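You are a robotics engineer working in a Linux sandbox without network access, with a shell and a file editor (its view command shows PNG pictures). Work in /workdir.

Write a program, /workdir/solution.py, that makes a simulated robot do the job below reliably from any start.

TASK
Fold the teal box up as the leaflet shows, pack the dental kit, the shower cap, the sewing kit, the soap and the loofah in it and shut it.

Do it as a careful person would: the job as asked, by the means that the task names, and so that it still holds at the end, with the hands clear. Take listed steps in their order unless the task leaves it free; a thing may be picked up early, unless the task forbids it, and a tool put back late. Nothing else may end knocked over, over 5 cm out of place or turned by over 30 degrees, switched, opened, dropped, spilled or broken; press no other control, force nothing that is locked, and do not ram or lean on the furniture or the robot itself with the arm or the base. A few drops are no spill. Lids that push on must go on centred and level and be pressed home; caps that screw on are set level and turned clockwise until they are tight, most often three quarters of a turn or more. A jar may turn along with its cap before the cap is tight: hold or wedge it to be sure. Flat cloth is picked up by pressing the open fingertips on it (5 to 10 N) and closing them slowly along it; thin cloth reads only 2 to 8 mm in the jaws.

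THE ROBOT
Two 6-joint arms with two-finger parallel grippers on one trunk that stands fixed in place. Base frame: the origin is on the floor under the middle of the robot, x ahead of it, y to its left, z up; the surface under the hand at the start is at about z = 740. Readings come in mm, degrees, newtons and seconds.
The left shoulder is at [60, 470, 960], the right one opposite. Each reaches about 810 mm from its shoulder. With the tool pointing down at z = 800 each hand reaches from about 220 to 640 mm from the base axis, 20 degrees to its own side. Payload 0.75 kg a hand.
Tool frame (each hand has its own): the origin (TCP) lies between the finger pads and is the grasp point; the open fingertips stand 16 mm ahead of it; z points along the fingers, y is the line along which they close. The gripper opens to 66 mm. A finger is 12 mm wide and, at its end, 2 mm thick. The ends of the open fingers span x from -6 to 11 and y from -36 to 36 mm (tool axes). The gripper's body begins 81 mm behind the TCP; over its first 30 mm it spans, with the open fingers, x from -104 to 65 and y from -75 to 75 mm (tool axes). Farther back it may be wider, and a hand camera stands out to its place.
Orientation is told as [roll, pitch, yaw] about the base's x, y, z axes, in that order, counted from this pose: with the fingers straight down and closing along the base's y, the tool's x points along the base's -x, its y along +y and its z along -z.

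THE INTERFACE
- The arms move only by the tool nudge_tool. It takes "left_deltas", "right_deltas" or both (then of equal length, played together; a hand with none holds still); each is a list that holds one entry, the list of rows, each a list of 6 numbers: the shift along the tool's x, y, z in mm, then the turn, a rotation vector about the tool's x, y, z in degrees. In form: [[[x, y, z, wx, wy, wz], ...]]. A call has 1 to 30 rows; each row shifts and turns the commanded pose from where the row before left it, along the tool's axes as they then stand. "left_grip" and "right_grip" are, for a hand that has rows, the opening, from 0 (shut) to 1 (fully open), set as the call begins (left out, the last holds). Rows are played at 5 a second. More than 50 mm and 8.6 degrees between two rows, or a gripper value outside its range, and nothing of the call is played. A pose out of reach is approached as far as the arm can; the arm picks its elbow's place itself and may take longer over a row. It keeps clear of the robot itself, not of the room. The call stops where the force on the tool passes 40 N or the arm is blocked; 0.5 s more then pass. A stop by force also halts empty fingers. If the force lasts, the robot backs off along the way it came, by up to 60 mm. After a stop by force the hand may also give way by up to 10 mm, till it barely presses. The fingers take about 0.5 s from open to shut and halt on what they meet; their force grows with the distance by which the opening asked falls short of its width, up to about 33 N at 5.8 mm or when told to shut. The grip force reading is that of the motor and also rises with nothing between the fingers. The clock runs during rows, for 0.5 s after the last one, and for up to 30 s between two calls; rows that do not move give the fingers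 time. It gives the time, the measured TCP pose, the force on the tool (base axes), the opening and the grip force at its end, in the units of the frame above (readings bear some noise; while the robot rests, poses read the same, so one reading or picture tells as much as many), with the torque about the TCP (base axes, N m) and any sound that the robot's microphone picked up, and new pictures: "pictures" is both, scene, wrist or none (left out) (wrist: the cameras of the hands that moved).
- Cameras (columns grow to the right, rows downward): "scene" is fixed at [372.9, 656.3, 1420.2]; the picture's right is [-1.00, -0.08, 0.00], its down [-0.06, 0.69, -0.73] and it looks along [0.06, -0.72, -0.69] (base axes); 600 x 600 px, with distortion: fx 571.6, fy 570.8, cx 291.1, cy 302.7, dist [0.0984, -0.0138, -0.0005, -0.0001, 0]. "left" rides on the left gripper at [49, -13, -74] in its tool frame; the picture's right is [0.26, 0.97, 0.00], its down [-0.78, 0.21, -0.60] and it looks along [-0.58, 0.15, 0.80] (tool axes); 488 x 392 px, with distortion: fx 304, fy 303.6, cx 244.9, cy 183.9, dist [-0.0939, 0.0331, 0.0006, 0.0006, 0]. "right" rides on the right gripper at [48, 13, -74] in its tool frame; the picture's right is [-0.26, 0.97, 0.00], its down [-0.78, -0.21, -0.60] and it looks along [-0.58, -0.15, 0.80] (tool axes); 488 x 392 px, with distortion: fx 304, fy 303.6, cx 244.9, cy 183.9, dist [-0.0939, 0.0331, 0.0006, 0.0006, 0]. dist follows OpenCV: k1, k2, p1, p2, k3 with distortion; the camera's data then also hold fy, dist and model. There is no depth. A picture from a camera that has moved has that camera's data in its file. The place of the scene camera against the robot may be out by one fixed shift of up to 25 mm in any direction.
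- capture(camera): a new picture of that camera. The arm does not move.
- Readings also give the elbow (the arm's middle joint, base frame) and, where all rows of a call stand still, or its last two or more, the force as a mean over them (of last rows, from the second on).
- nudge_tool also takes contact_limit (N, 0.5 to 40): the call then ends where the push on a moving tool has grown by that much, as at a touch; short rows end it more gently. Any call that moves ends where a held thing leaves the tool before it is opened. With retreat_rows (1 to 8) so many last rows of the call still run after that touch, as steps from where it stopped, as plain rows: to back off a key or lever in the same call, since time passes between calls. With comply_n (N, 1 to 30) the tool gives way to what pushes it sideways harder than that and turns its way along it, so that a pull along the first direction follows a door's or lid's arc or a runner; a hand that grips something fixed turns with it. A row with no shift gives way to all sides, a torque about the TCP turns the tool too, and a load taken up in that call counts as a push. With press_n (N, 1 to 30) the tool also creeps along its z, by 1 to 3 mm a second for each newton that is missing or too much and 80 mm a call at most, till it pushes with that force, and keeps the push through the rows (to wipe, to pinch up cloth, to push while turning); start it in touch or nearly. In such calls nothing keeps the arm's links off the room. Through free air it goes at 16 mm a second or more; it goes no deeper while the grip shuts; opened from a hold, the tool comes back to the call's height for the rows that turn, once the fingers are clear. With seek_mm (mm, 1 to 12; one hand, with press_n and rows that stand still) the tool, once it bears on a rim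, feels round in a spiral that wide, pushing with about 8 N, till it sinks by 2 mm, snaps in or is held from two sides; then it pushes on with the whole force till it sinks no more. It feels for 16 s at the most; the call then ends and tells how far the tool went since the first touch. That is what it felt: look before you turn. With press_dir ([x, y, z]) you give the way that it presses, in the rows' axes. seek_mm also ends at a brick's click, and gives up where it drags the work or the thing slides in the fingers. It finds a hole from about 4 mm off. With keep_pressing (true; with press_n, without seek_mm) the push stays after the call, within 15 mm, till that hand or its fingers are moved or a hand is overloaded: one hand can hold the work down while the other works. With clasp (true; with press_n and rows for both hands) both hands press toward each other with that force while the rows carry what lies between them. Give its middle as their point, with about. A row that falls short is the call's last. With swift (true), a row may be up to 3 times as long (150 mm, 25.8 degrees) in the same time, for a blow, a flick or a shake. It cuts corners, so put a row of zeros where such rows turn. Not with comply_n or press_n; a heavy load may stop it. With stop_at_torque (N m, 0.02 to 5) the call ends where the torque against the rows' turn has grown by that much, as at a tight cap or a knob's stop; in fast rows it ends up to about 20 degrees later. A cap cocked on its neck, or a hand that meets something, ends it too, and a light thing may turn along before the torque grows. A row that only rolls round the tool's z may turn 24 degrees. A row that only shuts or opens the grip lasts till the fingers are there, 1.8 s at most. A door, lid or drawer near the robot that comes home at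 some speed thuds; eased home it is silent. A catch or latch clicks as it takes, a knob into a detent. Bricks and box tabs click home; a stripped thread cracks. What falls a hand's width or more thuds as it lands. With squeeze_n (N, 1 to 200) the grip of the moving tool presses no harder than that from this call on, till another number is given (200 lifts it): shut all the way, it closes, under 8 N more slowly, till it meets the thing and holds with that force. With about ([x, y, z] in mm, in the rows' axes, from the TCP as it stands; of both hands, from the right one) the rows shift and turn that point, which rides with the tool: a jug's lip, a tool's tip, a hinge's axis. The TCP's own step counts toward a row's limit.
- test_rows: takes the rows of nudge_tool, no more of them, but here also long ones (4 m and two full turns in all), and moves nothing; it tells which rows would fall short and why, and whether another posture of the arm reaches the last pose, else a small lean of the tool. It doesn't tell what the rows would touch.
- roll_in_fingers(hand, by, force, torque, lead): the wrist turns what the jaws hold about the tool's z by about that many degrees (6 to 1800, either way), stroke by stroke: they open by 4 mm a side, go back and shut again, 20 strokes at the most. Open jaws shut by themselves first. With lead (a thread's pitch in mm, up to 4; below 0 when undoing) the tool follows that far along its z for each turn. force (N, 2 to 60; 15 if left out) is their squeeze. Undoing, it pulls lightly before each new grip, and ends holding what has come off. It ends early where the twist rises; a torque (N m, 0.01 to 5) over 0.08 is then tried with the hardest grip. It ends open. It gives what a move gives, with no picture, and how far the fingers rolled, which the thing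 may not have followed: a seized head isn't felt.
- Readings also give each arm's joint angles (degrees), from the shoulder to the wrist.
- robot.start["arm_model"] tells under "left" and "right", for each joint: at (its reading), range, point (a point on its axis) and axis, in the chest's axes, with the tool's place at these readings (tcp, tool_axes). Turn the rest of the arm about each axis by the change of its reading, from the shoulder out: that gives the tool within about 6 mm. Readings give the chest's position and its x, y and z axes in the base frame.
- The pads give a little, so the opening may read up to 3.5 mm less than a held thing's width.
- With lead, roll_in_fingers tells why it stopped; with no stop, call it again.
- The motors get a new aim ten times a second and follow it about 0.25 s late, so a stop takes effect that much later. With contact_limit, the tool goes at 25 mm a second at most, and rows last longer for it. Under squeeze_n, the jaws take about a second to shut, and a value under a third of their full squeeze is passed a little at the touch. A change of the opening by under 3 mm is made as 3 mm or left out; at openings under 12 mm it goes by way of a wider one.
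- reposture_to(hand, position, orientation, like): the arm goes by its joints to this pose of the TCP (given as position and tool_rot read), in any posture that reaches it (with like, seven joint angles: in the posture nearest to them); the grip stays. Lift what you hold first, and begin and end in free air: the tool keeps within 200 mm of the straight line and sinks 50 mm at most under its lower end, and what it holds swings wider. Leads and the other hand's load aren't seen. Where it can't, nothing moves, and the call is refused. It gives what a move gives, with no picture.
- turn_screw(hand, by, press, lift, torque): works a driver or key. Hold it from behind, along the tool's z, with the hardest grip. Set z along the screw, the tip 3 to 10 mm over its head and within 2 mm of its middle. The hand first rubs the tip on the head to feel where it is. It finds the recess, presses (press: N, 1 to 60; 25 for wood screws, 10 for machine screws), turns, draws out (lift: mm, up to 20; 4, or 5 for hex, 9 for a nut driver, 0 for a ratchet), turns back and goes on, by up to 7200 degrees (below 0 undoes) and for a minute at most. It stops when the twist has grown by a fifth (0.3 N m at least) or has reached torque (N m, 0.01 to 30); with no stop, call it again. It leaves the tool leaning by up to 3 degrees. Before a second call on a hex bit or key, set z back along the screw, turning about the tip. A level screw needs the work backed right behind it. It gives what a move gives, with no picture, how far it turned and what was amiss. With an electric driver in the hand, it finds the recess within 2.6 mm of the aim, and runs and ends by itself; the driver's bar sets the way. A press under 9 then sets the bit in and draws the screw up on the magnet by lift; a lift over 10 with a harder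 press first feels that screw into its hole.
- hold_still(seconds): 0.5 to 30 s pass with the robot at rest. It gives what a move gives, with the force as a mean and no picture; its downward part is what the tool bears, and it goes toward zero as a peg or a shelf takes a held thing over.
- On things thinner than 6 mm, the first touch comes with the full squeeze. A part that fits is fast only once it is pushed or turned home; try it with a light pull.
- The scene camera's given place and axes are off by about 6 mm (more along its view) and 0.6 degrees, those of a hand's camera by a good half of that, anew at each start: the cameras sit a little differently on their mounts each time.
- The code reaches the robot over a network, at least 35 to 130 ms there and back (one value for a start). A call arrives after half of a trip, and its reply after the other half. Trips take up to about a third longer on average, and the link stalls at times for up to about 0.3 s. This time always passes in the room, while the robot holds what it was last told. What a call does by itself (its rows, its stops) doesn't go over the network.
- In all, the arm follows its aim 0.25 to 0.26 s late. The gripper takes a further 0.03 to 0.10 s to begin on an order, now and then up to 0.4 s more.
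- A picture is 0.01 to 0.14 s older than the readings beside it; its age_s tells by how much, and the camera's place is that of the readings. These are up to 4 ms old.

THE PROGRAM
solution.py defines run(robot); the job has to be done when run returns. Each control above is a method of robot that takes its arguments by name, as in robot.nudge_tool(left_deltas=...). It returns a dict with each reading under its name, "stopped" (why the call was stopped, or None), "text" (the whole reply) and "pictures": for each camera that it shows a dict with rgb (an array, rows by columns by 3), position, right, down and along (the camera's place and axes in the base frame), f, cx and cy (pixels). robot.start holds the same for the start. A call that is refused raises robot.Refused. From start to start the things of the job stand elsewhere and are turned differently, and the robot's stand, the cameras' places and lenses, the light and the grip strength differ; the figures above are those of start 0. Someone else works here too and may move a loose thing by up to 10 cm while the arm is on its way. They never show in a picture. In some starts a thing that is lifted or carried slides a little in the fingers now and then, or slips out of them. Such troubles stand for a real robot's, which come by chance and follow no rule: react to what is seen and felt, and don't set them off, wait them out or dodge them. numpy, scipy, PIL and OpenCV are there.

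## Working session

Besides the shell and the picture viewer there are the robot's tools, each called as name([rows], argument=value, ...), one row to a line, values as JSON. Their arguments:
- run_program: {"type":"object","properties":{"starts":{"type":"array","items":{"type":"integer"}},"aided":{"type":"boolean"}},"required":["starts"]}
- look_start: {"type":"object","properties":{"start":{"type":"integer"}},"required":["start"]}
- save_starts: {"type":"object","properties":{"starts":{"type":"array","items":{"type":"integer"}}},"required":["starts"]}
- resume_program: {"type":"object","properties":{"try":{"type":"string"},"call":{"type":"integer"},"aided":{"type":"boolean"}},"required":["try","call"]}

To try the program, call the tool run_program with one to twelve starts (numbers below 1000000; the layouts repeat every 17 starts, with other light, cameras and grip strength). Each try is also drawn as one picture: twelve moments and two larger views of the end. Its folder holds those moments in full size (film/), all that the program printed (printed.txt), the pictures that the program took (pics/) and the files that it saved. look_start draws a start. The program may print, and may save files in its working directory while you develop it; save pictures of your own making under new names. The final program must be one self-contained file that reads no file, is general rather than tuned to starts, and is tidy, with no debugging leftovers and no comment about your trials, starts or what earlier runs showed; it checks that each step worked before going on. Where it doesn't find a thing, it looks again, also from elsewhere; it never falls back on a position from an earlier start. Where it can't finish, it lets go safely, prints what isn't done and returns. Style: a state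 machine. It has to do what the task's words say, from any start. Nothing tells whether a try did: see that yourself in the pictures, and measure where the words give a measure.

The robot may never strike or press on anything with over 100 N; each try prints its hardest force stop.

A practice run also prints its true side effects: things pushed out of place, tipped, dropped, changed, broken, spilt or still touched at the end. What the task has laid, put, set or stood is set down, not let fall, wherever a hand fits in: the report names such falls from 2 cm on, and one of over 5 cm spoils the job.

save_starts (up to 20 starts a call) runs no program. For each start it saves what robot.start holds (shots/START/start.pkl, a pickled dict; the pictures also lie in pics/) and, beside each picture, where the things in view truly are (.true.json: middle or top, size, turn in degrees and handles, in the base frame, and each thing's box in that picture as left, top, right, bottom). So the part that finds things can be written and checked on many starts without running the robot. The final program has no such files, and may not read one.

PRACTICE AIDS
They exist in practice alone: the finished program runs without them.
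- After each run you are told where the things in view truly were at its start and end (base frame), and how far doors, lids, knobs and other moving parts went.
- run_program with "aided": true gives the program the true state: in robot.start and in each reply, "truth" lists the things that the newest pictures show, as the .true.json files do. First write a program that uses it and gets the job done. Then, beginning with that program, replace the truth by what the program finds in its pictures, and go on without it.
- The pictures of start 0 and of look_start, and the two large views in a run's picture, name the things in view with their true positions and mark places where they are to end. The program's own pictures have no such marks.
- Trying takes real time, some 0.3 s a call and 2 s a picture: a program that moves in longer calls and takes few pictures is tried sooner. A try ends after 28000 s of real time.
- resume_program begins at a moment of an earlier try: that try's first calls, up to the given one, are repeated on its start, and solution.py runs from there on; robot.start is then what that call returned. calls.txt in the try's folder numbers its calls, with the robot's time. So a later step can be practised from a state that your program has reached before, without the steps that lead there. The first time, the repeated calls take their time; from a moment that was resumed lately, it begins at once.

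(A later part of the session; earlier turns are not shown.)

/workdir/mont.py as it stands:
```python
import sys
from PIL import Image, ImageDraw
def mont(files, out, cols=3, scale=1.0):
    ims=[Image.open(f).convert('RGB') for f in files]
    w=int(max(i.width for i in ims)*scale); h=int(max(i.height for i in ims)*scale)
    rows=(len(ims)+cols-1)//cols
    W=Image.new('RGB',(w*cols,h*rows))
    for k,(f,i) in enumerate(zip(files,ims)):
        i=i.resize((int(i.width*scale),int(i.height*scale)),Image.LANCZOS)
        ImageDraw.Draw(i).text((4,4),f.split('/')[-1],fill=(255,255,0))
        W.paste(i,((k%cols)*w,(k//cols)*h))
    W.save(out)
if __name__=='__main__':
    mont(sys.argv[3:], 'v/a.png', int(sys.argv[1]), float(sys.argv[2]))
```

```bash
cd /workdir && cat src/p6_plan.py
```

```text
# ------------------------------------------------------------------ planning

SIDES = ['right', 'left']
EARS = [f'{side}_{end}_ear' for end in ('front', 'back') for side in SIDES]
LID_PARTS = ['right_wing', 'left_wing', 'flap']
STAGES = [SIDES, EARS, ['front'], ['inner'], ['tabs'], ['back'], LID_PARTS]
WALL_TOP = 54.1
ENOUGH, AMPLE = 12, 20

Stroke = namedtuple('Stroke', 'frame moves flip cost')
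Plan = namedtuple('Plan', 'score margin hand stroke hold')


def poses_of(stroke):
    return stroke.frame @ np.array([M for m in stroke.moves for M in m.poses]) @ rot('z', stroke.flip)


def pressing(spots, tilts):
    """Poses in which the shut fingers stand on these spots, with the spot and the tilt of each."""
    turns = np.r_[grid([0], [0], range(0, 360, 90)), grid(range(0, 360, 45), tilts, range(0, 360, 90))]
    heading, tilt, spin = np.tile(turns, (len(spots), 1)).T
    spots = np.repeat(spots, len(turns), 0)
    return shift(*spots.T) @ shift(z=5 * sind(tilt)) @ rot('z', heading) @ rot('y', tilt) @ rot('z', spin) @ shift(z=TIP) @ DOWN, spots, tilt


def places_of(rows):
    """The frames of footprints at rows of x, y and yaw."""
    return shift(rows[..., 0], rows[..., 1], TABLE) @ rot('z', rows[..., 2])


def wall_grips(state):
    """Poses that pinch a standing wall of the box, in the frame of its base, each with a cost."""
    walls = [(side, 0, state[BOX.index(side)]) for side in SIDES if state[BOX.index(side)] > 65]
    if state[BOX.index('top')] > 80:
        walls.append(('front', -3.4, 90))
    level = BOX.state(unplaced(state), tilt=0)
    return [(BOX.crease(level, wall) @ rot('y', 90 - angle) @ pad(u, v, 30, roll=roll, point=MID) @ rot('z', flip),
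             abs(v) / 25 + abs(roll) / 10 + 5 * (wall == 'front'))
            for wall, u, angle in walls for v, roll, flip in grid((-45, 0, 45), range(-45, 46, 15), (0, 180))]


class Step:
    """One fold of the box in this state: the strokes that make it, and where the other hand may hold the box down.

    All is given in the frame of the box's footprint.
    """

    def __init__(self, name, state):
        self.name = name
        self.before = BOX.state(unplaced(state), tilt=state[BOX.index('back')] * (name in LID_PARTS))
        self.strokes, self.spots, self.press, self.tilts = [], None, 0, (20, 35, 50)
        self.swept, self.failures = [], []
        kind = ('side' if name in SIDES else 'ear' if name in EARS else 'lid_part' if name in LID_PARTS else name)
        self.after = BOX.state(self.before, **getattr(self, 'design_' + kind)())
        self.states = [self.before, *self.swept, self.after]
        self.keys = np.array([P[np.linspace(0, len(P) - 1, 14).round().astype(int)] for P in map(poses_of, self.strokes)])
        self.cost = np.array([[s.cost] for s in self.strokes], float)
        self.pair = 99 + 0 * self.cost
        if self.press:
            self.choose_holds()

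    def angle(self, part):
        return self.before[BOX.index(part)]

    def achieved(self, state):
        """Whether the box in this state shows the fold."""
        def angle(*parts):
            return sum(state[BOX.index(part)] for part in parts)

        if self.name in ('inner', 'tabs'):
            return angle('front') > 78 and angle('top', 'inner') > 160
        if self.name == 'shut':
            return angle('back', 'lid') > 174 and angle('flap') > 80
        least = {'front': 25, 'back': 33, 'flap': 45}.get(self.name, 80)
        return angle(self.name) > least and (self.name != 'front' or angle('top') > 30)

    def add(self, frame, moves, cost=0):
        self.strokes += [Stroke(frame, moves, flip, cost) for flip in (0, 180)]

    def sweep(self, part, passed, failed):
        self.swept += [BOX.state(self.before, **{part: a}) for a in passed]
        self.failures += [BOX.state(self.before, **{part: a}) for a in failed]

    def design_side(self):
        crease = BOX.crease(self.before, self.name)
        for v, s, lean in itertools.product((-58, 0, 58), (1, -1), (7, 22)):
            self.add(crease @ shift(y=v - 6 * s), bend(51.5, 42, self.angle(self.name), 166, 15, s, lean), abs(v) / 30 + lean / 5)
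        self.spots, self.press = grid(range(-60, 61, 30), (-110, -60, -30, 0, 30, 60, 110), [3]), 22
        self.sweep(self.name, (45, 125, 165), range(0, 80, 12))
        return {self.name: 88, self.name + '_front_ear': -25, self.name + '_back_ear': -25}

    def design_ear(self):
        x, y = BOX.hinges[BOX.names.index(self.name)][:2, 3]
        turn = np.sign(x * y)
        for tilt in (0, 12):
            self.add(shift(x, y) @ rot('z', 0 if x > 0 else 180), twist_ear(self.angle(self.name), turn, tilt), tilt / 6)
        self.spots, self.press = grid((-75, -35, 0, 35, 75), (-178, -155, -115, -55, -20, 20, 55, 115, 160, 200), [3]), 15
        self.sweep(self.name, (30, 160), range(-40, 60, 15))
        return {self.name: 90}

    def design_front(self):
        for v, s in itertools.product((-20, 0, 20), (1, -1)):
            self.add(BOX.crease(self.before, 'front') @ shift(y=v - 6 * s), raise_front(self.angle('top') > 30, s), abs(v) / 15)
        self.spots, self.press = grid(range(-60, 61, 20), (0, 20, 40, 55), [3]), 20
        self.swept = [BOX.state(self.before, front=85, top=48, inner=8)]
        self.failures = [BOX.state(self.before, front=f, top=t, inner=5) for f in (0, 20, 45) for t in (0, 25, 50) if f + t < 90]
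        return dict(front=42, top=48, inner=8)

    def design_inner(self):
        rolled = self.angle('top') + self.angle('inner') > 135
        for v, roll in itertools.product((-20, 0, 20), (-10, 0, 10)):
            moves = roll_over(np.clip(self.angle('front'), 30, 55), rolled, roll)
            self.add(BOX.crease(self.before, 'front') @ shift(y=v), moves, abs(v) / 10 + abs(roll) / 4)
        self.spots, self.press = grid(range(-60, 61, 20), (20, 40, 55, 110, 170), [3]), 15
        self.swept = [BOX.state(self.before, front=85, top=80, inner=15)]
        self.failures = [BOX.state(self.before, front=f, top=t, inner=i) for f in (40, 60, 80) for t, i in ((48, 8), (50, 50), (70, 70))]
        return dict(front=90, top=82, inner=97)

    def design_tabs(self):
        for v, roll in itertools.product((-20, 0, 20), (-20, 0, 20)):
            self.add(BOX.crease(self.before, 'front') @ shift(y=v), press_home(v, roll), abs(v) / 10 + abs(roll) / 4)
        self.failures = [BOX.state(self.before, front=f, top=50, inner=55) for f in (45, 60, 80)]
        return dict(front=90, top=90, inner=90)

    def design_back(self):
        for v, s in itertools.product((-50, 0, 50), (1, -1)):
            self.add(BOX.crease(self.before, 'back') @ shift(y=v), raise_back(self.angle('back'), s), abs(v) / 30)
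        self.spots, self.press = grid(range(-60, 61, 20), (-40, -20, 0, 20), [3]), 17
        self.sweep('back', (70, 97), range(0, 40, 8))
        return dict(back=47)

    def design_lid_part(self):
        self.before[BOX.index('lid')] = 0
        top, offsets = (105, (-45, 0, 45)) if self.name == 'flap' else (172, (-20, 0, 20))
        for v, s, lean in itertools.product(offsets, (1, -1), (7, 22)):
            self.add(BOX.crease(self.before, self.name) @ shift(y=v), bend(43.3, 32, self.angle(self.name), top, 9, s, lean), abs(v) / 30 + lean / 5)
        self.spots, self.press = grid(range(-60, 61, 30), (110, 160, 190, 220, 250, 275), [3]), 20
        self.sweep(self.name, (45, 90, top), range(0, int(at_rest(top)) - 10, 12))
        return {self.name: at_rest(top)}

    def design_shut(self):
        for v, roll in itertools.product((-45, 0, 45), (-20, -10, 0, 10, 20)):
            moves = shut_lid(self.angle('back'), self.angle('lid'), roll)
            self.add(BOX.crease(self.before, 'back') @ shift(y=v), moves, abs(v) / 30 + abs(roll) / 5)
        self.spots, self.press, self.tilts = grid(range(-90, 91, 30), [-84], [WALL_TOP]), 15, (35, 50)
        self.swept = [BOX.state(self.before, back=90, lid=a) for a in (0, 30, 50, 64)]
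        self.failures = [BOX.state(self.before, back=b, lid=a) for b in (47, 70, 88) for a in range(0, 85, 10)]
        return dict(back=90, lid=90, flap=90, right_wing=92, left_wing=92)

    def choose_holds(self):
        """Keeps the poses of the holding hand that are clear of the card and of the working hand."""
        holds, spots, tilt = pressing(self.spots, self.tilts)
        balls = hand_balls(0)
        card = [block for s in self.states[:-1] for block in BOX.blocks(s)]
        clear = gap(placed(balls[balls[:, 2] < 0], holds), card + [(shift(z=-500), TABLE_TOP[1])]) >= 3
        holds, spots, tilt = holds[clear], spots[clear], tilt[clear]
        hull, radii = placed(HULL, holds)
        pair = np.array([np.min([apart(placed(HULL, M), (hull, radii)) for M in keys[::2]], 0) for keys in self.keys])
        offside = np.array([abs(apply(inv(s.frame), spots)[:, 1]) for s in self.strokes]) * (self.name not in EARS + ['shut'])
        pair[offside > 90] = -99
        used = pair.max(0) >= ENOUGH
        self.holds, self.spots, self.pair = holds[used], spots[used], pair[:, used]
        self.cost = self.cost + (tilt / 7 + offside / 8)[:, used]


class Room:
    """The table with what stands on it; tells where the box may lie and how the hands can work on it."""

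    def __init__(self, corners):
        self.table = cv2.convexHull(np.float32(corners[:, :2]).copy())[:, 0].astype(float)
        self.leaflet, self.board = [], []

    def inside(self, points):
        """How far points lie within the part of the table that is known."""
        along = np.roll(self.table, -1, 0) - self.table
        inward = along[:, ::-1] * [-1, 1] / norm(along)[:, None]
        return (points[..., :2] @ inward.T - (self.table * inward).sum(1)).min(-1)

    def fits(self, state, places):
        """The room (mm) around the box in this state when its footprint is at these places."""
        rim = BOX.rim_points(BOX.frames(unplaced(state)))[::7]
        raised = rim[rim[:, 2] > 12]
        room = gap((apply(places, rim), 0), self.leaflet + self.board + [COLUMN])
        if len(raised):
            room = np.minimum(room, gap((apply(places, raised), 0), [DECK]))
        middle = (0, 200 if state[4] > 20 else 0, 0)
        return np.minimum(room, self.inside(apply(places, [middle])[..., 0, :]) - 30)

    def free(self, hand, poses, opening=OPEN, board=True):
        """The room left to a hand at work, which keeps off the board too unless it works there."""
        room = reach(hand, poses)
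        near = room > 0
        balls = arm_balls(hand, poses[near], hand_balls(opening))
        room[near] = np.minimum(room[near], gap(balls, self.leaflet + self.board * board) + 4)
        return room

    def plan(self, step, place, least=ENOUGH, thorough=True):
        """The best way to do a step with the box at this place, if there is one."""
        keys, plans = place @ step.keys, []
        tips = apply(keys, [MID])[..., 0, :]
        footed = np.where(tips[..., 2] < TABLE + 12, self.inside(tips) + ENOUGH, 99).min(1)
        for hand, other in OTHER.items():
            margin = np.minimum(np.minimum(self.free(hand, keys).min(1), footed)[:, None], step.pair)
            if step.press:
                margin[:, (margin.max(0) < least) | (self.inside(apply(place, step.spots)) < 10)] = -99
                used = margin.max(0) >= least
                margin[:, used] = np.minimum(margin[:, used], self.free(other, place @ step.holds[used], 0))
            score = np.where(margin < least, -np.inf, np.minimum(margin, 28) - step.cost)
            for k in np.argsort(-score, axis=None)[:30 if thorough else 1]:
                i, j = np.unravel_index(k, score.shape)
                if score[i, j] == -np.inf:
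                    break
                hold, m = step.holds[j] if step.press else None, min(margin[i, j], 28)
                if step.press and thorough:
                    m = min(m, apart(arm_balls(hand, keys[i]), arm_balls(other, place @ hold)).min())
                if m >= least:
                    plans.append(Plan(m - step.cost[i, j], m, hand, step.strokes[i], hold))
        return max(plans, key=lambda p: p.score, default=None)

    def prospects(self, steps, state, turning):
        """Places for the box, the best first: the first step can be done there, and as many of the others as may be."""
        here = state[[0, 1, 3]]
        rows = grid(range(180, 600, 16), range(-300, 420, 16), here[2] + np.arange(-120, 121, 10) * turning)
        rows = np.unique(rows[np.max([norm(rows[:, :2] - at[:2]) for at in SHOULDER.values()], 0) < 950], axis=0)
        clear = np.full(len(rows), 30.)
        for s in steps[0].states[::-1]:
            ok = clear >= ENOUGH
            clear[ok] = np.minimum(clear[ok], self.fits(s, places_of(rows[ok])))
        score = np.where(clear >= ENOUGH, clear / 3 - norm((rows - here) * [1, 1, 2]) / 25, -np.inf)
        ranked = []
        fitting = np.flatnonzero(clear >= ENOUGH)
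        for k in np.random.default_rng(0).permutation(fitting)[:1500]:
            plan = self.plan(steps[0], places_of(rows[k]), AMPLE - 4, False)
            if plan:
                ranked.append((score[k] + 2 * plan.score, k))
            if len(ranked) == 120:
                break
        rated = []
        for value, k in sorted(ranked, reverse=True)[:60]:
            place = places_of(rows[k])
            if not self.plan(steps[0], place, AMPLE - 4):
                continue
            for step in steps[1:]:
                plan = self.suits(step, place, AMPLE - 4, False)
                if not plan:
                    break
                value += 6 + plan.score / 3
            rated.append((value, k))
        return [rows[k] for _, k in sorted(rated, reverse=True)]

    def suits(self, step, place, least=ENOUGH, thorough=True):
        """Like plan, where the box also has room for the step."""
        if min(self.fits(s, place[None])[0] for s in step.states) >= least - 8:
            return self.plan(step, place, least, thorough)

    def ways(self, state, goal):
        """Rows of x, y and yaw along which the box can slide to a goal: straight, or by one corner."""
        here = state[[0, 1, 3]]
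        rng = np.random.default_rng(0)
        least = min(6, self.fits(state, places_of(here[None]))[0] - 2)
        detours = rng.normal(size=(150, 3)) * [45, 45, .35 * (goal[2] - here[2])] * np.linspace(0, 1.5, 150)[:, None]
        for via in (here + goal) / 2 + detours:
            way = np.concatenate([np.linspace(a, b, int(norm((b - a) * [1, 1, 4]) / 15) + 2)[1:] for a, b in ((here, via), (via, goal))])
            if self.fits(state, places_of(way)).min() >= least:
                yield np.r_[[here], way]

    def best_hand(self, paths, costs, opening, board=True):
        """The hand and the number of the path that it can follow best, if there is any."""
        margins = np.array([self.free(hand, paths, opening, board).min(1) for hand in HANDS])
        score = np.where(margins >= ENOUGH, np.minimum(margins, 28) - costs, -np.inf)
        h, k = np.unravel_index(score.argmax(), score.shape)
        return (HANDS[h], k) if score[h, k] > -np.inf else None

    def carry(self, state, goal, tilt):
        """A hand and its path that pinch a wall and bring the box to the goal, tilted so far about its back crease."""
        grips, costs = map(np.array, zip(*wall_grips(state)))
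        sliding = BOX.state(state, tilt=max(tilt, state[4]))
        tilts = np.linspace(state[4], tilt, int(abs(tilt - state[4]) / 4) + 1)
        for way in itertools.islice(self.ways(sliding, goal), 6):
            rows = [(way[0], t) for t in tilts if tilt > state[4]] + [(row, sliding[4]) for row in way]
            rows += [(way[-1], t) for t in tilts if tilt < state[4]]
            bases = np.array([places_of(row) @ BOX.frames(BOX.state(unplaced(state), tilt=t))[0] for row, t in rows])
            paths = bases @ grips[:, None]
            best = self.best_hand(paths[:, np.linspace(0, len(rows) - 1, 12).astype(int)], costs, 36)
            if best:
                return best[0], paths[best[1]]

    def drag(self, spots, moves, blocks):
        """A hand and its path that press on one of the spots and take it through the moves, clear of the blocks on the way down."""
        poses, spots, tilt = pressing(spots, (15, 30, 42))
        clear = np.min([gap(placed(hand_balls(0), shift(z=z) @ poses), blocks) for z in (0, 15, 30)], 0)
        poses, cost = poses[clear > 3], (tilt / 6 + norm(spots - spots.mean(0)) / 25 - np.minimum(clear, 12))[clear > 3]
        paths = shift(*moves.T) @ poses[:, None]
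        best = len(poses) and self.best_hand(paths[:, ::max(1, len(moves) // 4)], cost, 0, False)
        return (best[0], paths[best[1]]) if best else None
```

```bash
cd /workdir && sed -n 1,240p src/p8_job.py
```

```text
# ------------------------------------------------------------------ the job

CARD_SQUEEZE, ITEM_SQUEEZE = 200, 10
TRIES = 5


class Job:
    """A state machine: each state does one thing, checks it and returns the next state."""

    def __init__(self, robot):
        self.hands, self.sight = Hands(robot), Sight()
        self.room = self.box = self.board = self.board_home = None
        self.items, self.done, self.tries = {}, set(), {}
        self.step = self.plan = None
        self.state = self.survey

    def run(self):
        while self.state:
            try:
                self.state = self.state()
            except Failed as trouble:
                self.state = self.recover(trouble)

    def attempt(self, what, most=TRIES):
        self.tries[what] = self.tries.get(what, 0) + 1
        if self.tries[what] > most:
            raise Hopeless(what + ' keeps failing')

    # -------------------------------------------------------------- knowing what is where

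    def item_blocks(self, but=None):
        return [block for name, item in self.items.items() if name != but for block in item.shape.blocks(item.state)]

    def blocks(self, but=None):
        """All that a travelling hand has to keep clear of."""
        return self.room.leaflet + BOARD.blocks(self.board) + BOX.blocks(self.box) + self.item_blocks(but)

    def furnish(self, leaflet):
        """Takes the table to be at least as large as the patch on which the things stand."""
        feet = apply(stand(leaflet), np.c_[span(210, -96, 96), np.zeros(4)])
        self.room = Room(np.r_[BOX.rim_points(BOX.frames(self.box)), BOARD.rim_points(BOARD.frames(self.board)), feet])
        self.room.leaflet = leaflet_blocks(stand(leaflet), 10)
        self.refresh_room()

    def refresh_room(self):
        loose = [block for item in self.items.values() if item.state[2] < TABLE + 1 for block in item.shape.blocks(item.state)]
        self.room.board = [(stand(self.board) @ shift(z=15), np.array([90., 120, 15]))] + loose

    def floor_at(self, point):
        """The height of what a thing at this point lies on."""
        for shape, state in ((BOARD, self.board), (BOX, self.box)):
            if (abs(apply(inv(stand(state)), point)[:2]) < shape.outlines[0].max(0)).all():
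                return TABLE + shape.thick
        return TABLE

    def tour(self, target, blocks, been, hands=HANDS):
        """Pictures of a point from hand poses unlike those in been."""
        goals = {}
        for h in hands[::-1]:
            poses = self.hands.outlooks(h, target, (260, 340, 420))
            other = goals.get(OTHER[h], None if len(hands) == 2 else self.hands.arm[OTHER[h]].aim)
            poses = poses[self.hands.room(h, poses, blocks, other) > 35]
            if len(poses):
                q = ik(h, poses) * [1, 1, 1, 1, 1, .5]
                novelty = np.min([norm(q - p) for p in been[h]], 0) if been.setdefault(h, []) else 0
                k = np.argmax(novelty - 2 * self.hands.effort(h, poses))
                goals[h] = poses[k]
                been[h].append(q[k])
        self.hands.travel(goals, blocks, dict.fromkeys(goals, OPEN))
        return self.hands.capture(*goals)

    def watch_box(self, views, rivals=()):
        """Follows the box into these views; rivals are other shapes that it may have taken."""
        state = self.sight.follow(BOX, views, self.box, 130, 30)[0]
        if len(rivals):
            states = [state] + [np.r_[state[:4], rival[4:]] for rival in rivals]
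            scores = self.sight.agreement(BOX, views, states)
            scores[0] += 15
            state = states[scores.argmax()]
        bent = {name: 4 for name in BOX.names[1:] if abs(state[BOX.index(name)]) > 5 and not (name == 'back' and state[4])}
        modes = BOX.modes(x=3, y=3, yaw=1, **bent) + [sum(BOX.modes(tilt=5, back=5))] * bool(state[4])
        moved = self.box
        self.box = self.sight.fit(BOX, views, state, modes, (12, 8, 5, 3, 3))[0]
        return norm((self.box - moved)[[0, 1, 3]] * [1, 1, 3])

    def watch_item(self, name, views, radius):
        """Follows an item into these views; tells whether it was seen."""
        shape, state = self.items[name]
        for radius in (radius, 10):
            state, _, points = self.sight.follow(shape, views, state, radius, 90)
            state[2] = self.floor_at(state[:3])
        if points >= 14:
            self.items[name] = Item(shape, state)
        return points >= 14

    def watch_board(self, views, radius):
        state, _, points = self.sight.follow(BOARD, views, self.board, radius, 30)
        carried = stand(state) @ inv(stand(self.board))
        for name, (shape, s) in self.items.items():
            if s[2] > TABLE + 7:
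                self.items[name] = Item(shape, np.r_[apply(carried, s[:3]), s[3] + state[3] - self.board[3], 0])
        self.board = state
        self.refresh_room()
        return points >= 25

    # -------------------------------------------------------------- states

    def survey(self):
        """Finds leaflet, blank, board and items, and calibrates arms and cameras on the blank's outline."""
        self.attempt('the survey', 3)
        hands, sight = self.hands, self.sight
        views = hands.capture(*HANDS, 'scene') if self.tries['the survey'] > 1 else hands.views
        leaflet = sight.find_leaflet(views, np.array([650, 50, TABLE, -90]), 560, 90)[0]
        box = sight.find(BOX, views, BOX.state(x=380, y=50), 330, 180, 22)[0]
        blocks = leaflet_blocks(stand(leaflet), 40) + [(shift(z=TABLE), np.array([2000, 2000, 50]))]
        been, unsettled = {}, list(HANDS)
        for y in (0, -200, 50, -330, -100):
            views = views + self.tour(apply(stand(box), (0, y, 0)), blocks, been)
            unsettled = [h for h in unsettled if not hands.settle(h)]
        views = [v for v in views if v.camera != 'scene'] + hands.capture('scene')
        box = sight.find(BOX, views, box, 130, 30, 14)[0]
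        box, _, points = sight.fit(BOX, views, box, BOX.modes(x=30, y=30, yaw=5), (40, 30, 20, 14, 10, 7, 5, 3, 3), True)
        if points < 300:
            raise Failed('the blank is not clearly seen')
        for h, arm in hands.arm.items():
            arm.offsets = sight.errors[h][6:]
            arm.aim, arm.last = arm.pose(), arm.q
        leaflet = sight.find_leaflet(views, leaflet, 45, 10)[0]
        self.box, self.board = box, sight.find(BOARD, views, BOARD.state(x=450, y=-50), 450, 90, 18)[0]
        views += self.tour(self.board[:3], blocks, been)
        self.board = sight.follow(BOARD, views, self.board, 40, 20)[0]
        self.items = {name: Item(shape, shape.state(self.board, z=TABLE + BOARD.thick)) for name, shape in ITEMS.items()}
        unseen = [name for name in ITEMS if not self.watch_item(name, views, 220)]
        if unseen:
            raise Failed('not found: ' + ', '.join(unseen))
        self.furnish(leaflet)
        return self.choose

    def choose(self):
        """Decides what comes next."""
        stages = [[name for name in stage if name not in self.done] for stage in STAGES]
        self.queue = [stage for stage in stages if stage] + [['shut']]
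        if len(self.queue) > 1:
            return self.prepare
        if self.box[4]:
            return self.move_box
        if self.board_home is not None:
            return self.put_board_back
        if any(name not in self.done for name in ITEMS):
            return self.pack
        return self.finish if 'shut' in self.done else self.prepare

    def prepare(self):
        """Looks for a fold of the present stage that can be made where the box lies."""
        for name in self.queue[0]:
            self.step = Step(name, self.box)
            self.plan = abs(self.step.before[4] - self.box[4]) < 15 and self.room.suits(self.step, stand(self.box))
            if self.plan:
                return self.fold
        return self.move_box

    def move_box(self):
        """Takes the box to a place where the next folds can be made."""
        self.attempt('moving the box for ' + self.queue[0][0], 6)
        steps, state = [], self.box
        for name in sum(self.queue, [])[:4]:
            steps.append(Step(name, state))
            state = steps[-1].after
        tilt = steps[0].before[4]
        steps = list(itertools.takewhile(lambda step: bool(step.before[4]) == bool(tilt), steps))
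        walled = bool(wall_grips(self.box))
        if steps[0].name == 'shut' and self.board_home is not None:
            self.room.board += BOARD.blocks(self.board_home)
        goals = self.room.prospects(steps, self.box, walled)
        self.refresh_room()
        for goal in goals[:25]:
            if walled:
                way = self.room.carry(self.box, goal, tilt)
            else:
                way = next(self.room.ways(self.box, goal), None)
                spots = apply(stand(self.box), grid(range(-60, 61, 30), range(-60, 61, 30), [3]))
                way = way is not None and self.room.drag(spots, (way - way[0]) * [1, 1, 0], self.room.board)
            if way:
                (self.pinch_along if walled else self.drag_along)(*way)
                self.box = BOX.state(self.box, x=goal[0], y=goal[1], yaw=goal[2], tilt=tilt, lid=0 if tilt else self.box[BOX.index('lid')])
                self.watch_box(self.tour(apply(stand(self.box), (0, 130 * bool(tilt), 0)), self.blocks(), {}) + self.hands.capture('scene'))
                return self.choose
        if self.board_home is None:
            return self.make_room
        raise Hopeless('no place for the fold ' + steps[0].name)

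    def make_room(self):
        """Slides the board away from the box, along the known edge of the table."""
        self.board_home = self.board.copy()
        away = self.board[:2] - self.box[:2]
        headings = atand(away[1], away[0]) + np.arange(-40, 41, 5)
        along = np.roll(self.room.table, -1, 0) - self.room.table
        edge = along[np.argmax(self.room.table[:, 1] * along[:, 0] / norm(along) - self.room.table[:, 0] * along[:, 1] / norm(along))]
        inward = cosd(headings) * -edge[1] + sind(headings) * edge[0] > .12 * norm(edge)
        heading = min(headings[inward], key=lambda a: abs(a - headings[8]), default=headings[8])
        self.slide_board(self.board[:2] + 110 * np.array([cosd(heading), sind(heading)]), 25)
        return self.choose

    def put_board_back(self):
        self.slide_board(self.board_home[:2], 10)
        self.board_home = None
        return self.choose

    def slide_board(self, goal, tolerance):
        self.watch_board(self.tour(self.board[:3], self.blocks(), {}), 120)
        while norm(goal - self.board[:2]) > tolerance:
            self.attempt('sliding the board', 8)
            moves = np.linspace(0, 1, 9)[:, None] * np.r_[goal - self.board[:2], 0]
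            spots = apply(stand(self.board), grid(range(-78, 79, 12), range(-108, 109, 12), [BOARD.thick]))
            spots = spots[gap((spots[:, None], 0), self.item_blocks()) > 11]
            way = self.room.drag(spots, moves, self.item_blocks() + BOX.blocks(self.box))
            if not way:
                raise Hopeless('the board is out of reach')
            self.drag_along(*way)
            self.watch_board(self.tour(np.r_[goal, TABLE], self.blocks(), {}), 130)

    def fold(self):
        """Makes the planned fold, with the other hand holding the box down."""
        step, plan, hands = self.step, self.plan, self.hands
        self.attempt('getting to ' + step.name, 3 * TRIES)
        worker, holder = plan.hand, OTHER[plan.hand]
        goals = {worker: stand(self.box) @ poses_of(plan.stroke)[0]}
        if step.press:
            goals[holder] = stand(self.box) @ shift(z=30) @ plan.hold
        self.approach(goals, {worker: plan.stroke.moves[0].grip, holder: 0}, stand(self.box) @ poses_of(plan.stroke))
        if self.watch_box(hands.capture(*goals, 'scene')) > 12:
            return self.prepare
        self.attempt('the fold ' + step.name)
        if step.press:
            hands.go(holder, stand(self.box) @ shift(z=8) @ plan.hold, stand(self.box) @ plan.hold, mm=8)
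            hands.stay(holder, 3, load=(0, 0, -step.press, *MID))
        place = stand(self.sight.fit(BOX, hands.capture(worker), self.box, BOX.modes(x=2, y=2, yaw=.6), (10, 6, 4, 3))[0])
        clicks, after = hands.clicks, step.after
        try:
            reached = self.perform(worker, plan.stroke, place, step.press)
```

```bash
cd /workdir && sed -n 240,460p src/p8_job.py; cat dream.py fake.py rec.py solution.py
```

```text
            reached = self.perform(worker, plan.stroke, place, step.press)
            if reached:
                after = BOX.state(after, **{step.name: at_rest(reached)})
        except Failed as trouble:
            print(step.name + ':', trouble)
            self.withdraw(worker)
            after = step.before
        self.let_go(holder)
        self.box = np.r_[self.box[:4], after[4:]]
        target = apply(stand(self.box), plan.stroke.frame[:3, 3])
        self.watch_box(self.tour(target, self.blocks(), {}) + hands.capture('scene'), [step.after, step.before] + step.failures)
        if step.achieved(self.box) and (step.name != 'tabs' or hands.clicks or self.tries['the fold tabs'] > 2):
            self.done.add(step.name)
        elif step.name == 'tabs':
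            self.done.discard('inner')
        return self.choose

    def pack(self):
        """Takes one item to the box, or to a place on the table from which that can be done."""
        name = next(name for name in ITEMS if name not in self.done)
        self.attempt('packing the ' + name, 8)
        self.seek(name)
        item = self.items[name]
        if in_box(item, self.box):
            self.done.add(name)
            return self.choose
        blocks = BOX.blocks(self.box, ['base']) + self.item_blocks(name)
        way = transfer(self.room, item, blocks, *berths(item, self.box, self.item_blocks(name))) or self.stopover(name, blocks)
        hand, arm = way.hand, self.hands.arm[way.hand]
        wide = min(OPEN, way.width + 16)
        self.approach({hand: shift(z=60) @ stand(item.state) @ way.grip}, {hand: wide}, (way.goal @ way.grip)[None])
        if not self.watch_item(name, self.hands.capture(hand), 120) or norm((self.items[name].state - item.state)[[0, 1, 3]]) > 10:
            return self.pack
        pose = stand(self.items[name].state) @ way.grip
        self.hands.go(hand, shift(z=32) @ pose, mm=12)
        arm.bias -= self.hands.stay(hand, 1) and arm.error()
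        self.hands.go(hand, pose, mm=8)
        if arm.error()[2] > 6:
            raise Failed('a finger stands on the ' + name)
        self.hands.stay(hand, 6, grip=0, squeeze_n=ITEM_SQUEEZE)
        if abs(arm.width - way.width + 2) > 7:
            raise Failed('the ' + name + ' is not between the jaws')
        arm.opening = way.width
        self.hands.cargo[hand] = np.c_[apply(inv(way.grip), outline_points(item.shape)[::2]), np.full(len(outline_points(item.shape)[::2]), 10)]
        self.hands.go(hand, shift(z=45) @ pose, mm=12)
        pose = way.goal @ way.grip
        self.hands.travel({hand: shift(z=70) @ pose}, self.blocks(name))
        self.hands.go(hand, shift(z=28) @ pose, mm=12)
        arm.bias -= self.hands.stay(hand, 1) and arm.error()
        self.hands.go(hand, shift(z=-1) @ pose, mm=6)
        self.items[name] = Item(item.shape, np.r_[way.goal[:3, 3], atand(way.goal[1, 0], way.goal[0, 0]), 0])
        self.hands.stay(hand, 3, grip=way.width + 7)
        self.hands.cargo[hand] = np.zeros((0, 4))
        self.hands.go(hand, shift(z=20) @ pose, shift(z=75) @ pose, mm=15)
        return self.pack

    def seek(self, name):
        """Looks for an item where it was last, then from other places and ever farther round."""
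        been = {}
        for radius in (120, 200, 400, 600):
            last = self.items[name].state[:3]
            target = last if radius < 300 else (last + self.box[:3]) / 2
            views = self.tour(target, self.blocks(), been) + self.hands.capture('scene')
            self.watch_box(views)
            if self.watch_item(name, views, radius):
                return self.refresh_room()
        raise Hopeless('the ' + name + ' is not to be seen')

    def stopover(self, name, blocks):
        """A transfer to a free place on the table from which the item can be packed."""
        item = self.items[name]
        rows = grid(range(240, 600, 30), range(-400, 500, 30), range(0, 360, 45))
        goals = places_of(rows)
        points = apply(goals, outline_points(item.shape))
        free = (gap((points, 0), self.blocks(name) + [DECK]) > 25) & (self.room.inside(points).min(1) > 5)
        goals, rows = goals[free], rows[free]
        costs = norm(rows[:, :2] - item.state[:2]) / 40
        targets = berths(item, self.box, self.item_blocks(name))
        for _ in range(12):
            way = transfer(self.room, item, blocks, goals, costs)
            if not way:
                break
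            k = np.argmin(abs(goals - way.goal).sum((1, 2)))
            if transfer(self.room, Item(item.shape, np.r_[rows[k, :2], TABLE, rows[k, 2], 0]), blocks, *targets):
                return way
            costs += 30 * (norm(rows[:, :2] - rows[k, :2]) < 50) * (rows[:, 2] % 180 == rows[k, 2] % 180)
        raise Hopeless('no way to pack the ' + name)

    def finish(self):
        self.hands.travel({h: self.hands.rest(h, self.blocks()) for h in HANDS}, self.blocks())
        print('The box is folded, packed and shut.')

    def recover(self, trouble):
        """Gets the hands clear after a failure, and looks again."""
        print('Trouble:', trouble)
        self.tries['recovering'] = self.tries.get('recovering', 0) + 1
        for hand in HANDS:
            self.withdraw(hand)
        if isinstance(trouble, Hopeless) or self.tries['recovering'] > 20:
            print('Not done:', ', '.join(name for name in sum(STAGES, []) + list(ITEMS) + ['shut'] if name not in self.done))
            return None
        return self.review if self.room else self.survey

    def review(self):
        self.watch_box(self.tour(self.box[:3], self.blocks(), {}) + self.hands.capture('scene'))
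        return self.choose

    # -------------------------------------------------------------- handiwork

    def approach(self, goals, grips, work):
        """Takes hands to their goals; a hand without one gets out of the way of the other's work."""
        for hand, other in OTHER.items():
            if other not in goals:
                poses = np.r_[work, [goals[hand]]]
                if apart(arm_balls(hand, poses), arm_balls(other, self.hands.arm[other].aim)).min() < 90:
                    goals = {**goals, other: self.hands.rest(other, self.blocks())}
        self.hands.travel(goals, self.blocks(), {h: grips[h] for h in grips if h in goals})

    def perform(self, hand, stroke, place, press):
        """Plays a stroke while the other hand presses and pushes back; gives the angle that it gauged."""
        hands, other = self.hands, OTHER[hand]
        arm, frame, flip = hands.arm[hand], place @ stroke.frame, rot('z', stroke.flip)
        hold, goal, bias, reached = hands.arm[other].aim, arm.aim, arm.bias.copy(), None
        for m in stroke.moves:
            force, point = frame[:3, :3] @ m.force, apply(flip, m.point)
            goals = [frame @ M @ flip for M in m.poses] or [goal]
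            goal = goals[-1]
            for _ in range(3):
                path = [arm.aim]
                for M in goals:
                    path += line(path[-1], M, m.mm, 8 if m.mm > 20 else 4, m.rows)
                paths, loads = {hand: path[1:]}, {hand: (*force, *point)}
                if press:
                    paths[other], loads[other] = [hold] * len(paths[hand]), (*-.8 * force[:2], -press, *MID)
                try:
                    hands.move(paths, loads, {hand: m.grip}, squeeze_n=CARD_SQUEEZE if m.grip == 0 else None)
                    break
                except Blocked as stop:
                    if 'left the tool' in str(stop):
                        goals = [goal]
                    elif m.force[2] < -8:
                        break
                    else:
                        raise
            u, _, w = apply(inv(frame) @ arm.pose(), point)
            wanted = apply(inv(frame) @ goal, point)[2]
            if m.duty == 'feel':
                if abs(w - wanted) > 6:
                    raise Failed('the table is not where it should be')
                frame = frame @ shift(z=w - wanted)
            elif m.duty == 'trim':
                arm.bias[2] -= max(0, w - wanted - .5)
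            elif m.duty == 'untrim':
                arm.bias = bias
            elif m.duty == 'pinched' and not .8 < arm.width < 8:
                raise Failed('the card is not between the jaws')
            elif m.duty == 'gauge':
                reached = atand(w - 1.5, u) % 360 + 2
            elif m.duty == 'release':
                self.let_go(other)
                press = 0
        return reached

    def let_go(self, hand):
        """Lifts a hand that presses on something."""
        arm = self.hands.arm[hand]
        if arm.load[2] < 0:
            self.hands.stay(hand, 2, load=NO_LOAD)
            self.hands.go(hand, shift(z=8) @ arm.aim, shift(z=60) @ arm.aim, mm=20)

    def withdraw(self, hand):
        """Opens a hand a little and lifts it clear, whatever it was doing."""
        arm = self.hands.arm[hand]
        try:
            self.hands.go(hand, arm.pose(), least=3, load=NO_LOAD, grip=min(OPEN, arm.width + 14))
            self.hands.cargo[hand] = np.zeros((0, 4))
            rise = np.clip(TABLE + 130 - arm.aim[2, 3], 20, 110)
            self.hands.go(hand, shift(z=rise) @ arm.aim, mm=15)
        except Blocked as stop:
            print('The', hand, 'hand is held up:', stop)

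    def pinch_along(self, hand, path):
        """Pinches a wall of the box at the first pose, takes it along the others and lets go."""
        hands = self.hands
        self.approach({hand: path[0] @ shift(z=-55)}, {hand: 36}, path)
        before = stand(self.box)
        if self.watch_box(hands.capture(hand, 'scene')) > 12:
            raise Failed('the box has moved')
        hands.go(hand, stand(self.box) @ inv(before) @ path[0], mm=12)
        hands.stay(hand, 3, grip=0, squeeze_n=CARD_SQUEEZE)
        if not .8 < hands.arm[hand].width < 12:
            raise Failed('the wall is not between the jaws')
        hands.go(hand, *shift(z=2) @ path[1:], path[-1], mm=20, deg=5)
        hands.stay(hand, 2, grip=30)
        hands.go(hand, path[-1] @ shift(z=-60))

    def drag_along(self, hand, path):
        """Presses the shut fingers on a flat thing at the first pose and drags it along the others."""
        hands = self.hands
        self.approach({hand: shift(z=40) @ path[0]}, {hand: 0}, path)
        hands.go(hand, shift(z=8) @ path[0], path[0], mm=8)
        hands.stay(hand, 3, load=(0, 0, -12, *MID))
        way = path[-1][:2, 3] - path[0][:2, 3]
        hands.go(hand, *path[1:], mm=12, load=(0, 0, -12, *MID))
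        for _ in range(2):
            hands.arm[hand].bias[:2] -= hands.arm[hand].error()[:2]
            hands.stay(hand, 3)
        hands.go(hand, hands.arm[hand].pose(), least=3, load=NO_LOAD)
        hands.arm[hand].bias[:2] = 0
        hands.go(hand, shift(z=8) @ path[-1], shift(z=60) @ path[-1], mm=20)


def run(robot):
    Job(robot).run()
"""The state machine on a kinematic robot with ideal perception and ideal folds."""
import sys, time, pickle, traceback
import prog
from prog import *
from fake import Fake
from world import BOX as BX, BOARD as BD, LEAF
np.set_printoptions(precision=0, suppress=True, linewidth=200)
LAY = pickle.load(open('layouts.pkl', 'rb'))
Arm.setpoint = lambda s, M, load: M
Hands.capture = lambda s, *c: (setattr(s.robot, 'pics', s.robot.pics + len(c)), [])[1]
Sight.fit = lambda s, shape, views, state, *a: (state, 0, 999)
Sight.follow = lambda s, shape, views, state, *a: (state.copy(), 0, 999)
Sight.agreement = lambda s, shape, views, states: np.zeros(len(states))
class Robot(Fake):
    pics = 0
    def nudge_tool(s, **k):
        r = super().nudge_tool(**k)
        for h in HANDS:
            if k.get(h + '_grip') == 0:
                s.w[h] = 2.5
                if k.get('squeeze_n') == ITEM_SQUEEZE:
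                    it = min(s.job.items.values(), key=lambda i: norm(i.state[:3] - s.cmd[h][:3, 3]))
                    s.w[h] = it.shape.size[int(abs(stand(it.state)[:3, 1] @ s.cmd[h][:3, 1]) > .7)] - 2
            s.low = min(getattr(s, 'low', 99), reach(h, s.cmd[h]))
        s.clicks = 1
        return dict(s.reply(), text='click')
class Dream(Job):
    def survey(s):
        n = s.n; s.box = BOX.state(x=BX[n][0], y=BX[n][1], yaw=BX[n][2]); s.board = BOARD.state(x=BD[n][0], y=BD[n][1], yaw=BD[n][2])
        for name, shape in ITEMS.items():
            t = LAY[n][1].get(name)
            if t: s.items[name] = Item(shape, shape.state(x=t['centre'][0], y=t['centre'][1], z=748, yaw=t['yaw']))
            else: s.done.add(name); s.say('NO ' + name)
        s.furnish(np.array([*LEAF[n][:2], TABLE, LEAF[n][2]]))
        return s.choose
    def say(s, t): s.log.append(t)
    def slide_board(s, goal, tol): s.goal = goal; s.say('board%s' % (goal - s.board[:2])); super().slide_board(goal, tol)
    def drag_along(s, hand, path):
        super().drag_along(hand, path); s.say('drag:%s%.0f' % (hand[0], np.degrees(np.arccos(-path[0][2, 2]))))
        if path[0][2, 3] - TIP * -path[0][2, 2] > 747.5:
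            d = path[-1][:2, 3] - path[0][:2, 3]; s.board[:2] += d
            for it in s.items.values(): it.state[:2] += d
    def move_box(s):
        r = super().move_box(); s.say('->%s' % s.box[[0, 1, 3, 4]]); return r
    def fold(s):
        s.say('%s:%s%.0f' % (''.join(w[0] for w in s.step.name.split('_')), s.plan.hand[0].upper(), s.plan.margin)); return super().fold()
    def stopover(s, *a): s.say('STOP'); return super().stopover(*a)
    def recover(s, t): s.say('TROUBLE(%s)' % t); return super().recover(t)
if __name__ == '__main__':
    import io, contextlib
    for n in map(int, sys.argv[1:]):
        r = Robot(n); t = time.time(); j = Dream(r); r.job = j; j.n = n; j.log = []
        try:
            with contextlib.redirect_stdout(io.StringIO()): j.run()
        except Exception: traceback.print_exc()
        print(n, ' '.join(j.log).replace('. ', ' ').replace('.]', ']').replace('  ', ' '), '| DONE' if 'shut' in j.done else '| FAIL', 'sim %.0f calls %d pics %d cpu %.0f low %.0f' % (r.t, r.calls // 2, r.pics, time.time() - t, r.low), flush=True)
"""Kinematic stand-in for the robot: no pictures after the start."""
import prog, pickle, numpy as np
from prog import *
class Fake:
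    class Refused(Exception): pass
    def __init__(s, n):
        s.start = pickle.load(open(f'/workdir/shots/{n % 17}/start.pkl', 'rb')); s.t = 0; s.calls = 0
        s.cmd = {h: Arm(h, s.start).reported for h in HANDS}; s.w = {h: 66. for h in HANDS}; s.trace = []
    def reply(s):
        s.calls += 1; r = dict(s.start, pictures={}, text='', stopped=None, time=s.t)
        for h, M in s.cmd.items():
            r[h + '_position'] = M[:3, 3].tolist(); r[h + '_tool_rot'] = Rotation.from_matrix((M @ DOWN)[:3, :3]).as_euler('xyz', degrees=True).tolist(); r[h + '_gripper_width'] = s.w[h]
        return r
    def capture(s, camera): return s.reply()
    def reposture_to(s, **k): return s.reply()
    def nudge_tool(s, **k):
        for h in HANDS:
            for row in k.get(h + '_deltas', [[]])[0]:
                assert norm(np.array(row[:3])) <= 50 and norm(np.array(row[3:])) <= 8.6
                s.cmd[h] = s.cmd[h] @ twist(np.array(row)); n = len(k[h + '_deltas'][0])
            if h + '_grip' in k: s.w[h] = 66 * k[h + '_grip']
        s.t += .2 * n + .6
        return s.reply()
if __name__ == '__main__':
    import time
    for n in range(17):
        r = Fake(n); t = time.time()
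        try: prog.run(r)
        except Failed as e: print(e)
        print(n, 'sim %.0f calls %d cpu %.1f' % (r.t, r.calls, time.time() - t))
"""Development wrapper: records replies, logs truth, saves and resumes the job."""
import sys, pickle, time, cv2, numpy as np, traceback
np.set_printoptions(precision=1, suppress=True, linewidth=220)
class Rec:
    def __init__(s, robot):
        s.robot, s.start, s.Refused, s.log, s.truth, s.calls, s.t0 = robot, robot.start, robot.Refused, [], {}, 0, time.time()
        s.keep('start', {}, robot.start)
    def keep(s, name, args, r):
        s.now = {t['name'].replace('teal box ', ''): t for t in r.get('truth') or []}; s.truth.update(s.now)
        pics = {c: dict(p, rgb=cv2.imencode('.png', p['rgb'])[1]) for c, p in (r.get('pictures') or {}).items()}
        s.log.append((s.calls, name, {k: v for k, v in args.items() if 'deltas' not in k}, dict(r, pictures=pics), time.time() - s.t0))
    def __getattr__(s, name):
        def call(**args):
            r = getattr(s.robot, name)(**args); s.calls += 1; s.keep(name, args, r); return r
        return call
    def dump(s): pickle.dump(s.log, open('rec.pkl', 'wb'))
def load(d):
    log = pickle.load(open(f'/workdir/runs/{d}/rec.pkl', 'rb'))
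    for l in log:
        for p in l[3]['pictures'].values(): p['rgb'] = cv2.imdecode(p['rgb'], 1)
    return log
import sys, time
sys.path.insert(0, '/workdir')
import prog, rec
def run(robot):
    r = rec.Rec(robot); t = time.time()
    try: prog.run(r)
    finally: r.dump(); print('real', t % 10000, time.time() - t, 'sim', r.log[-4][3].get('time'))
```

```bash
cd /workdir && cat dev.py | head -90; ls runs | tail -8; ls runs/059* | head -30; head -12 runs/059_start7/calls.txt 2>/dev/null; cat tv.py; cat last.sh
```

```text
import sys, pickle, time
from core import *
np.set_printoptions(precision=1, suppress=True, linewidth=220)
OFFS = {0: {'left': [-.67, .24, -.15, 1.76, -.87, -1.34], 'right': [-1.06, -.11, .23, .91, 1.5, -1.01]},
        7: {'left': [.76, .1, -.13, .6, 2.52, 3.44], 'right': [-.82, -.19, .28, 1.03, .94, -.54]}}
PARK = {'left': shift(330, 470, 950) @ rigid([0, 0, 0], DOWN), 'right': shift(330, -470, 950) @ rigid([0, 0, 0], DOWN)}
def quiet(): sys.stdout = open('out.txt', 'w', buffering=1)
def margins(h, M, other=None):
    M = np.array(M); B = arm_balls(h, M)
    out = [reach_margin(h, M).min(), deck_margin(*B).min(), (B[0][..., 20:, 2] - B[1][20:] - TABLE).min()]
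    if other is not None: out.append(arms_margin(B, arm_balls(OTHER[h], other)).min())
    return np.round(out).astype(int)
class Dev:
    def __init__(s, robot, start=7, state=None):
        s.robot = robot; s.truth = {}; s.pics = {}
        s.arm = {h: Arm(h, robot.start) for h in HANDS} if state is None else state[0]
        if state is None:
            for h in HANDS: s.arm[h].offsets = np.array(OFFS[start][h]); s.arm[h].aim = s.arm[h].pose()
        else: s.truth = state[1]
        s.calls = 0 if state is None else state[2]
        s.take(robot.start); s.calls -= 1
    def save(s, name):
        pickle.dump((s.arm, s.truth, s.calls), open(name + '.pkl', 'wb')); print('saved', name, 'call', s.calls)
    def take(s, r):
        s.calls += 1
        if 'left_position' in r:
            s.r = r
            for a in s.arm.values(): a.read(r)
        odd = [l for l in r['text'].split('\n') if not l.startswith(('left_', 'right_', 'time', 'chest', 'pictures', 'truth', 'stops so far')) and 'joints allow' not in l and l != 'taken']
        if odd: print('   >>', ' | '.join(odd)[:200])
        s.pics.update(r.get('pictures') or {})
        s.now = {t['name'].replace('teal box ', ''): t for t in r.get('truth') or []}
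        s.truth.update(s.now)
        return r
    def look(s, cam): return s.take(s.robot.capture(camera=cam))
    def box(s):
        b = s.truth['teal box']; return shift(*b['centre'][:2], TABLE) @ rot('z', b['yaw'])
    def move(s, paths, loads={}, grips={}, **kw):
        for h, p in paths.items():
            m = margins(h, p, s.arm[OTHER[h]].aim if len(paths) == 1 else paths[OTHER[h]][-1])
            if m.min() < -3: print('   margins', h, m)
            if m[0] < -10: raise Blocked('reach')
        cmds = {h: s.arm[h].commands(p, loads.get(h)) for h, p in paths.items()}
        n = max(map(len, cmds.values()))
        for i in range(0, n, 30):
            args = dict(kw)
            if i + 30 < n: args.pop('pictures', None)
            for h, c in cmds.items():
                c = [s.arm[h].command] + (c + c[-1:] * (n - len(c)))[i:i + 30]
                args[h + '_deltas'] = [[untwist(inv(A) @ B).tolist() for A, B in zip(c, c[1:])]]; s.arm[h].command = c[-1]
                if h in grips: args[h + '_grip'] = grips[h] / OPEN
            r = s.take(s.robot.nudge_tool(**args))
            if r['stopped'] or 'out of reach' in r['text']:
                for h in paths: s.arm[h].restart()
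                raise Blocked(r['stopped'])
        return r
    def to(s, h, *goals, mm=25., deg=6., least=1, load=None, grip=None, **kw):
        path = [s.arm[h].aim]
        for G in goals: path += line(path[-1], G, mm, deg, least)
        return s.move({h: path[1:]}, {h: load}, {} if grip is None else {h: grip}, **kw)
    def stay(s, h, rows, **kw): return s.to(h, s.arm[h].aim, least=rows, **kw)
    def travel(s, h, M, rise=90, **kw):
        a = s.arm[h]; A = a.aim; top = max(A[2, 3], M[2, 3], TABLE + TIP + rise)
        A1 = shift(z=top - A[2, 3]) @ A; B1 = shift(z=top - M[2, 3]) @ M
        q0, q1 = ik(h, A1)[0], ik(h, B1)[0]
        mid = [fk(h, q0 + (q1 - q0) * t) for t in np.linspace(0, 1, 13)[1:]]
        mid = [shift(z=max(0, top - m[2, 3])) @ m for m in mid]
        path = [A]
        for G in [A1] + mid + [M]: path += line(path[-1], G, 40, 8)
        s.move({h: path[1:]}, **kw); print('   arrive', h[0], a.error(), a.bias); s.learn(h)
    def learn(s, h):
        a = s.arm[h]; a.bias -= a.error()
    def show(s, tag, h, F=np.eye(4)):
        r = s.r; a = s.arm[h]; b = s.now.get('teal box')
        tips = apply(inv(F) @ a.pose(), [[0, -a.width / 2, 16], [0, a.width / 2, 16]])
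        print(tag, h[0], *tips, 'e', a.error() @ F[:3, :3], 'F', np.round(a.force @ F[:3, :3]).astype(int), 'g', a.width, r[h + '_gripper_force'],
              b and '%d,%d,%d/%d/%d' % (*b['centre'], b['yaw'], b['tilt']), ' '.join('%s=%.0f' % (''.join(w[0] for w in k.split()), t['now']) for k, t in s.now.items() if abs(t.get('now', 0)) > .5))
def pad(F, u, v, w, lean=0, roll=0, yaw=0, point=(0, 33, 16), flip=1):
    """Tool pose with the pad point (along v, along u, toward the tip) at u, v, w of frame F."""
    base = rigid([0, 0, 0], np.array([[0, 1, 0], [1, 0, 0], [0, 0, -1.]]))
    return F @ shift(u, v, w) @ rot('z', yaw) @ rot('x', roll) @ rot('y', lean) @ base @ shift(*-np.array(point, float)) @ rot('z', 0 if flip > 0 else 180)
def push(F, f, point=(0, 33, 16), flip=1): return [*(F[:3, :3] @ f), point[0] * flip, point[1] * flip, point[2]]
057_start7
058_start7
059_start0
059_start11
059_start12
059_start16
059_start2
059_start9
runs/059_start0:
film
film.png
pics
printed.txt
rec.pkl
solution.py

runs/059_start11:
calls.txt
film
film.png
pics
printed.txt
rec.pkl
solution.py

runs/059_start12:
calls.txt
film
film.png
pics
printed.txt
rec.pkl
solution.py

runs/059_start16:
calls.txt
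film
film.png
from prog import *
import pickle, time
from PIL import Image
np.set_printoptions(precision=1, suppress=True, linewidth=200)
class A:
    def __init__(s, h, r):
        s.reported = rigid(r[h + '_position'], Rotation.from_euler('xyz', r[h + '_tool_rot'], degrees=True).as_matrix()) @ DOWN; s.q = ik(h, s.reported)
def start_views(n):
    r = pickle.load(open(f'/workdir/shots/{n}/start.pkl', 'rb'))
    return [View(c, p, None if c == 'scene' else A(c, r)) for c, p in r['pictures'].items()]
def draw(S, v, things, verdict=False):
    im = v.rgb.astype(np.uint8).copy(); pose = S.pose(v)
    if verdict is not False: w = v.painted(verdict)[1]; im[w > 0] = (0, 255, 0); im[w == 0] //= 3
    for shape, st in things:
        F = shape.frames(st); n, out = shape.silhouette(F, pose[:3, 3])
        for u in v.project(pose, shape.rim_points(F)[n]):
            if abs(u).max() < 1e4: cv2.circle(im, (int(u[0] * 8 + .5), int(u[1] * 8 + .5)), 7, (255, 0, 0), -1, cv2.LINE_AA, 3)
    return im
def tile(ims, cols=4, k=1., out='/workdir/v/a.png'):
    h, w = int(392 * k), int(488 * k); W = np.zeros((h * -(-len(ims) // cols), w * cols, 3), np.uint8)
    for i, im in enumerate(ims):
        s = min(h / im.shape[0], w / im.shape[1]); im = cv2.resize(im, None, fx=s, fy=s, interpolation=cv2.INTER_AREA)[:h, :w]
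        W[i // cols * h:i // cols * h + im.shape[0], i % cols * w:i % cols * w + im.shape[1]] = im
    Image.fromarray(W).save(out)
if __name__ == '__main__':
    from world import BOX as BX, LEAF
    ims = []
    for n in range(17):
        V = start_views(n); S = Sight(); t = time.time()
        l, sc = S.find_leaflet(V, np.array([650, 50, TABLE, -90.]), 560, 90); t1 = time.time()
        b, sb = S.find(BOX, V, BOX.state(x=380, y=50), 330, 180, 22)
        print(n, l[[0, 1, 3]] - LEAF[n], round(sc, 2), '%.1fs' % (t1 - t), b[[0, 1, 3]] - BX[n], round(sb, 2), '%.1fs' % (time.time() - t1))
        ims.append(draw(S, [v for v in V if v.camera == 'scene'][0], [(BOX, b)], BOX.paint))
    tile(ims, 6, .65)
#!/bin/bash
# usage: last.sh [cols scale pattern] : print out.txt of the last run and tile its pictures
cd /workdir; R=$(ls -d runs/* | tail -1); cat $R/out.txt | cut -c1-260
P=$(ls $R/pics/*.png | grep -v /000_ | grep -E "${3:-.}"); [ -n "$P" ] && python3 mont.py ${1:-3} ${2:-1} $P
```

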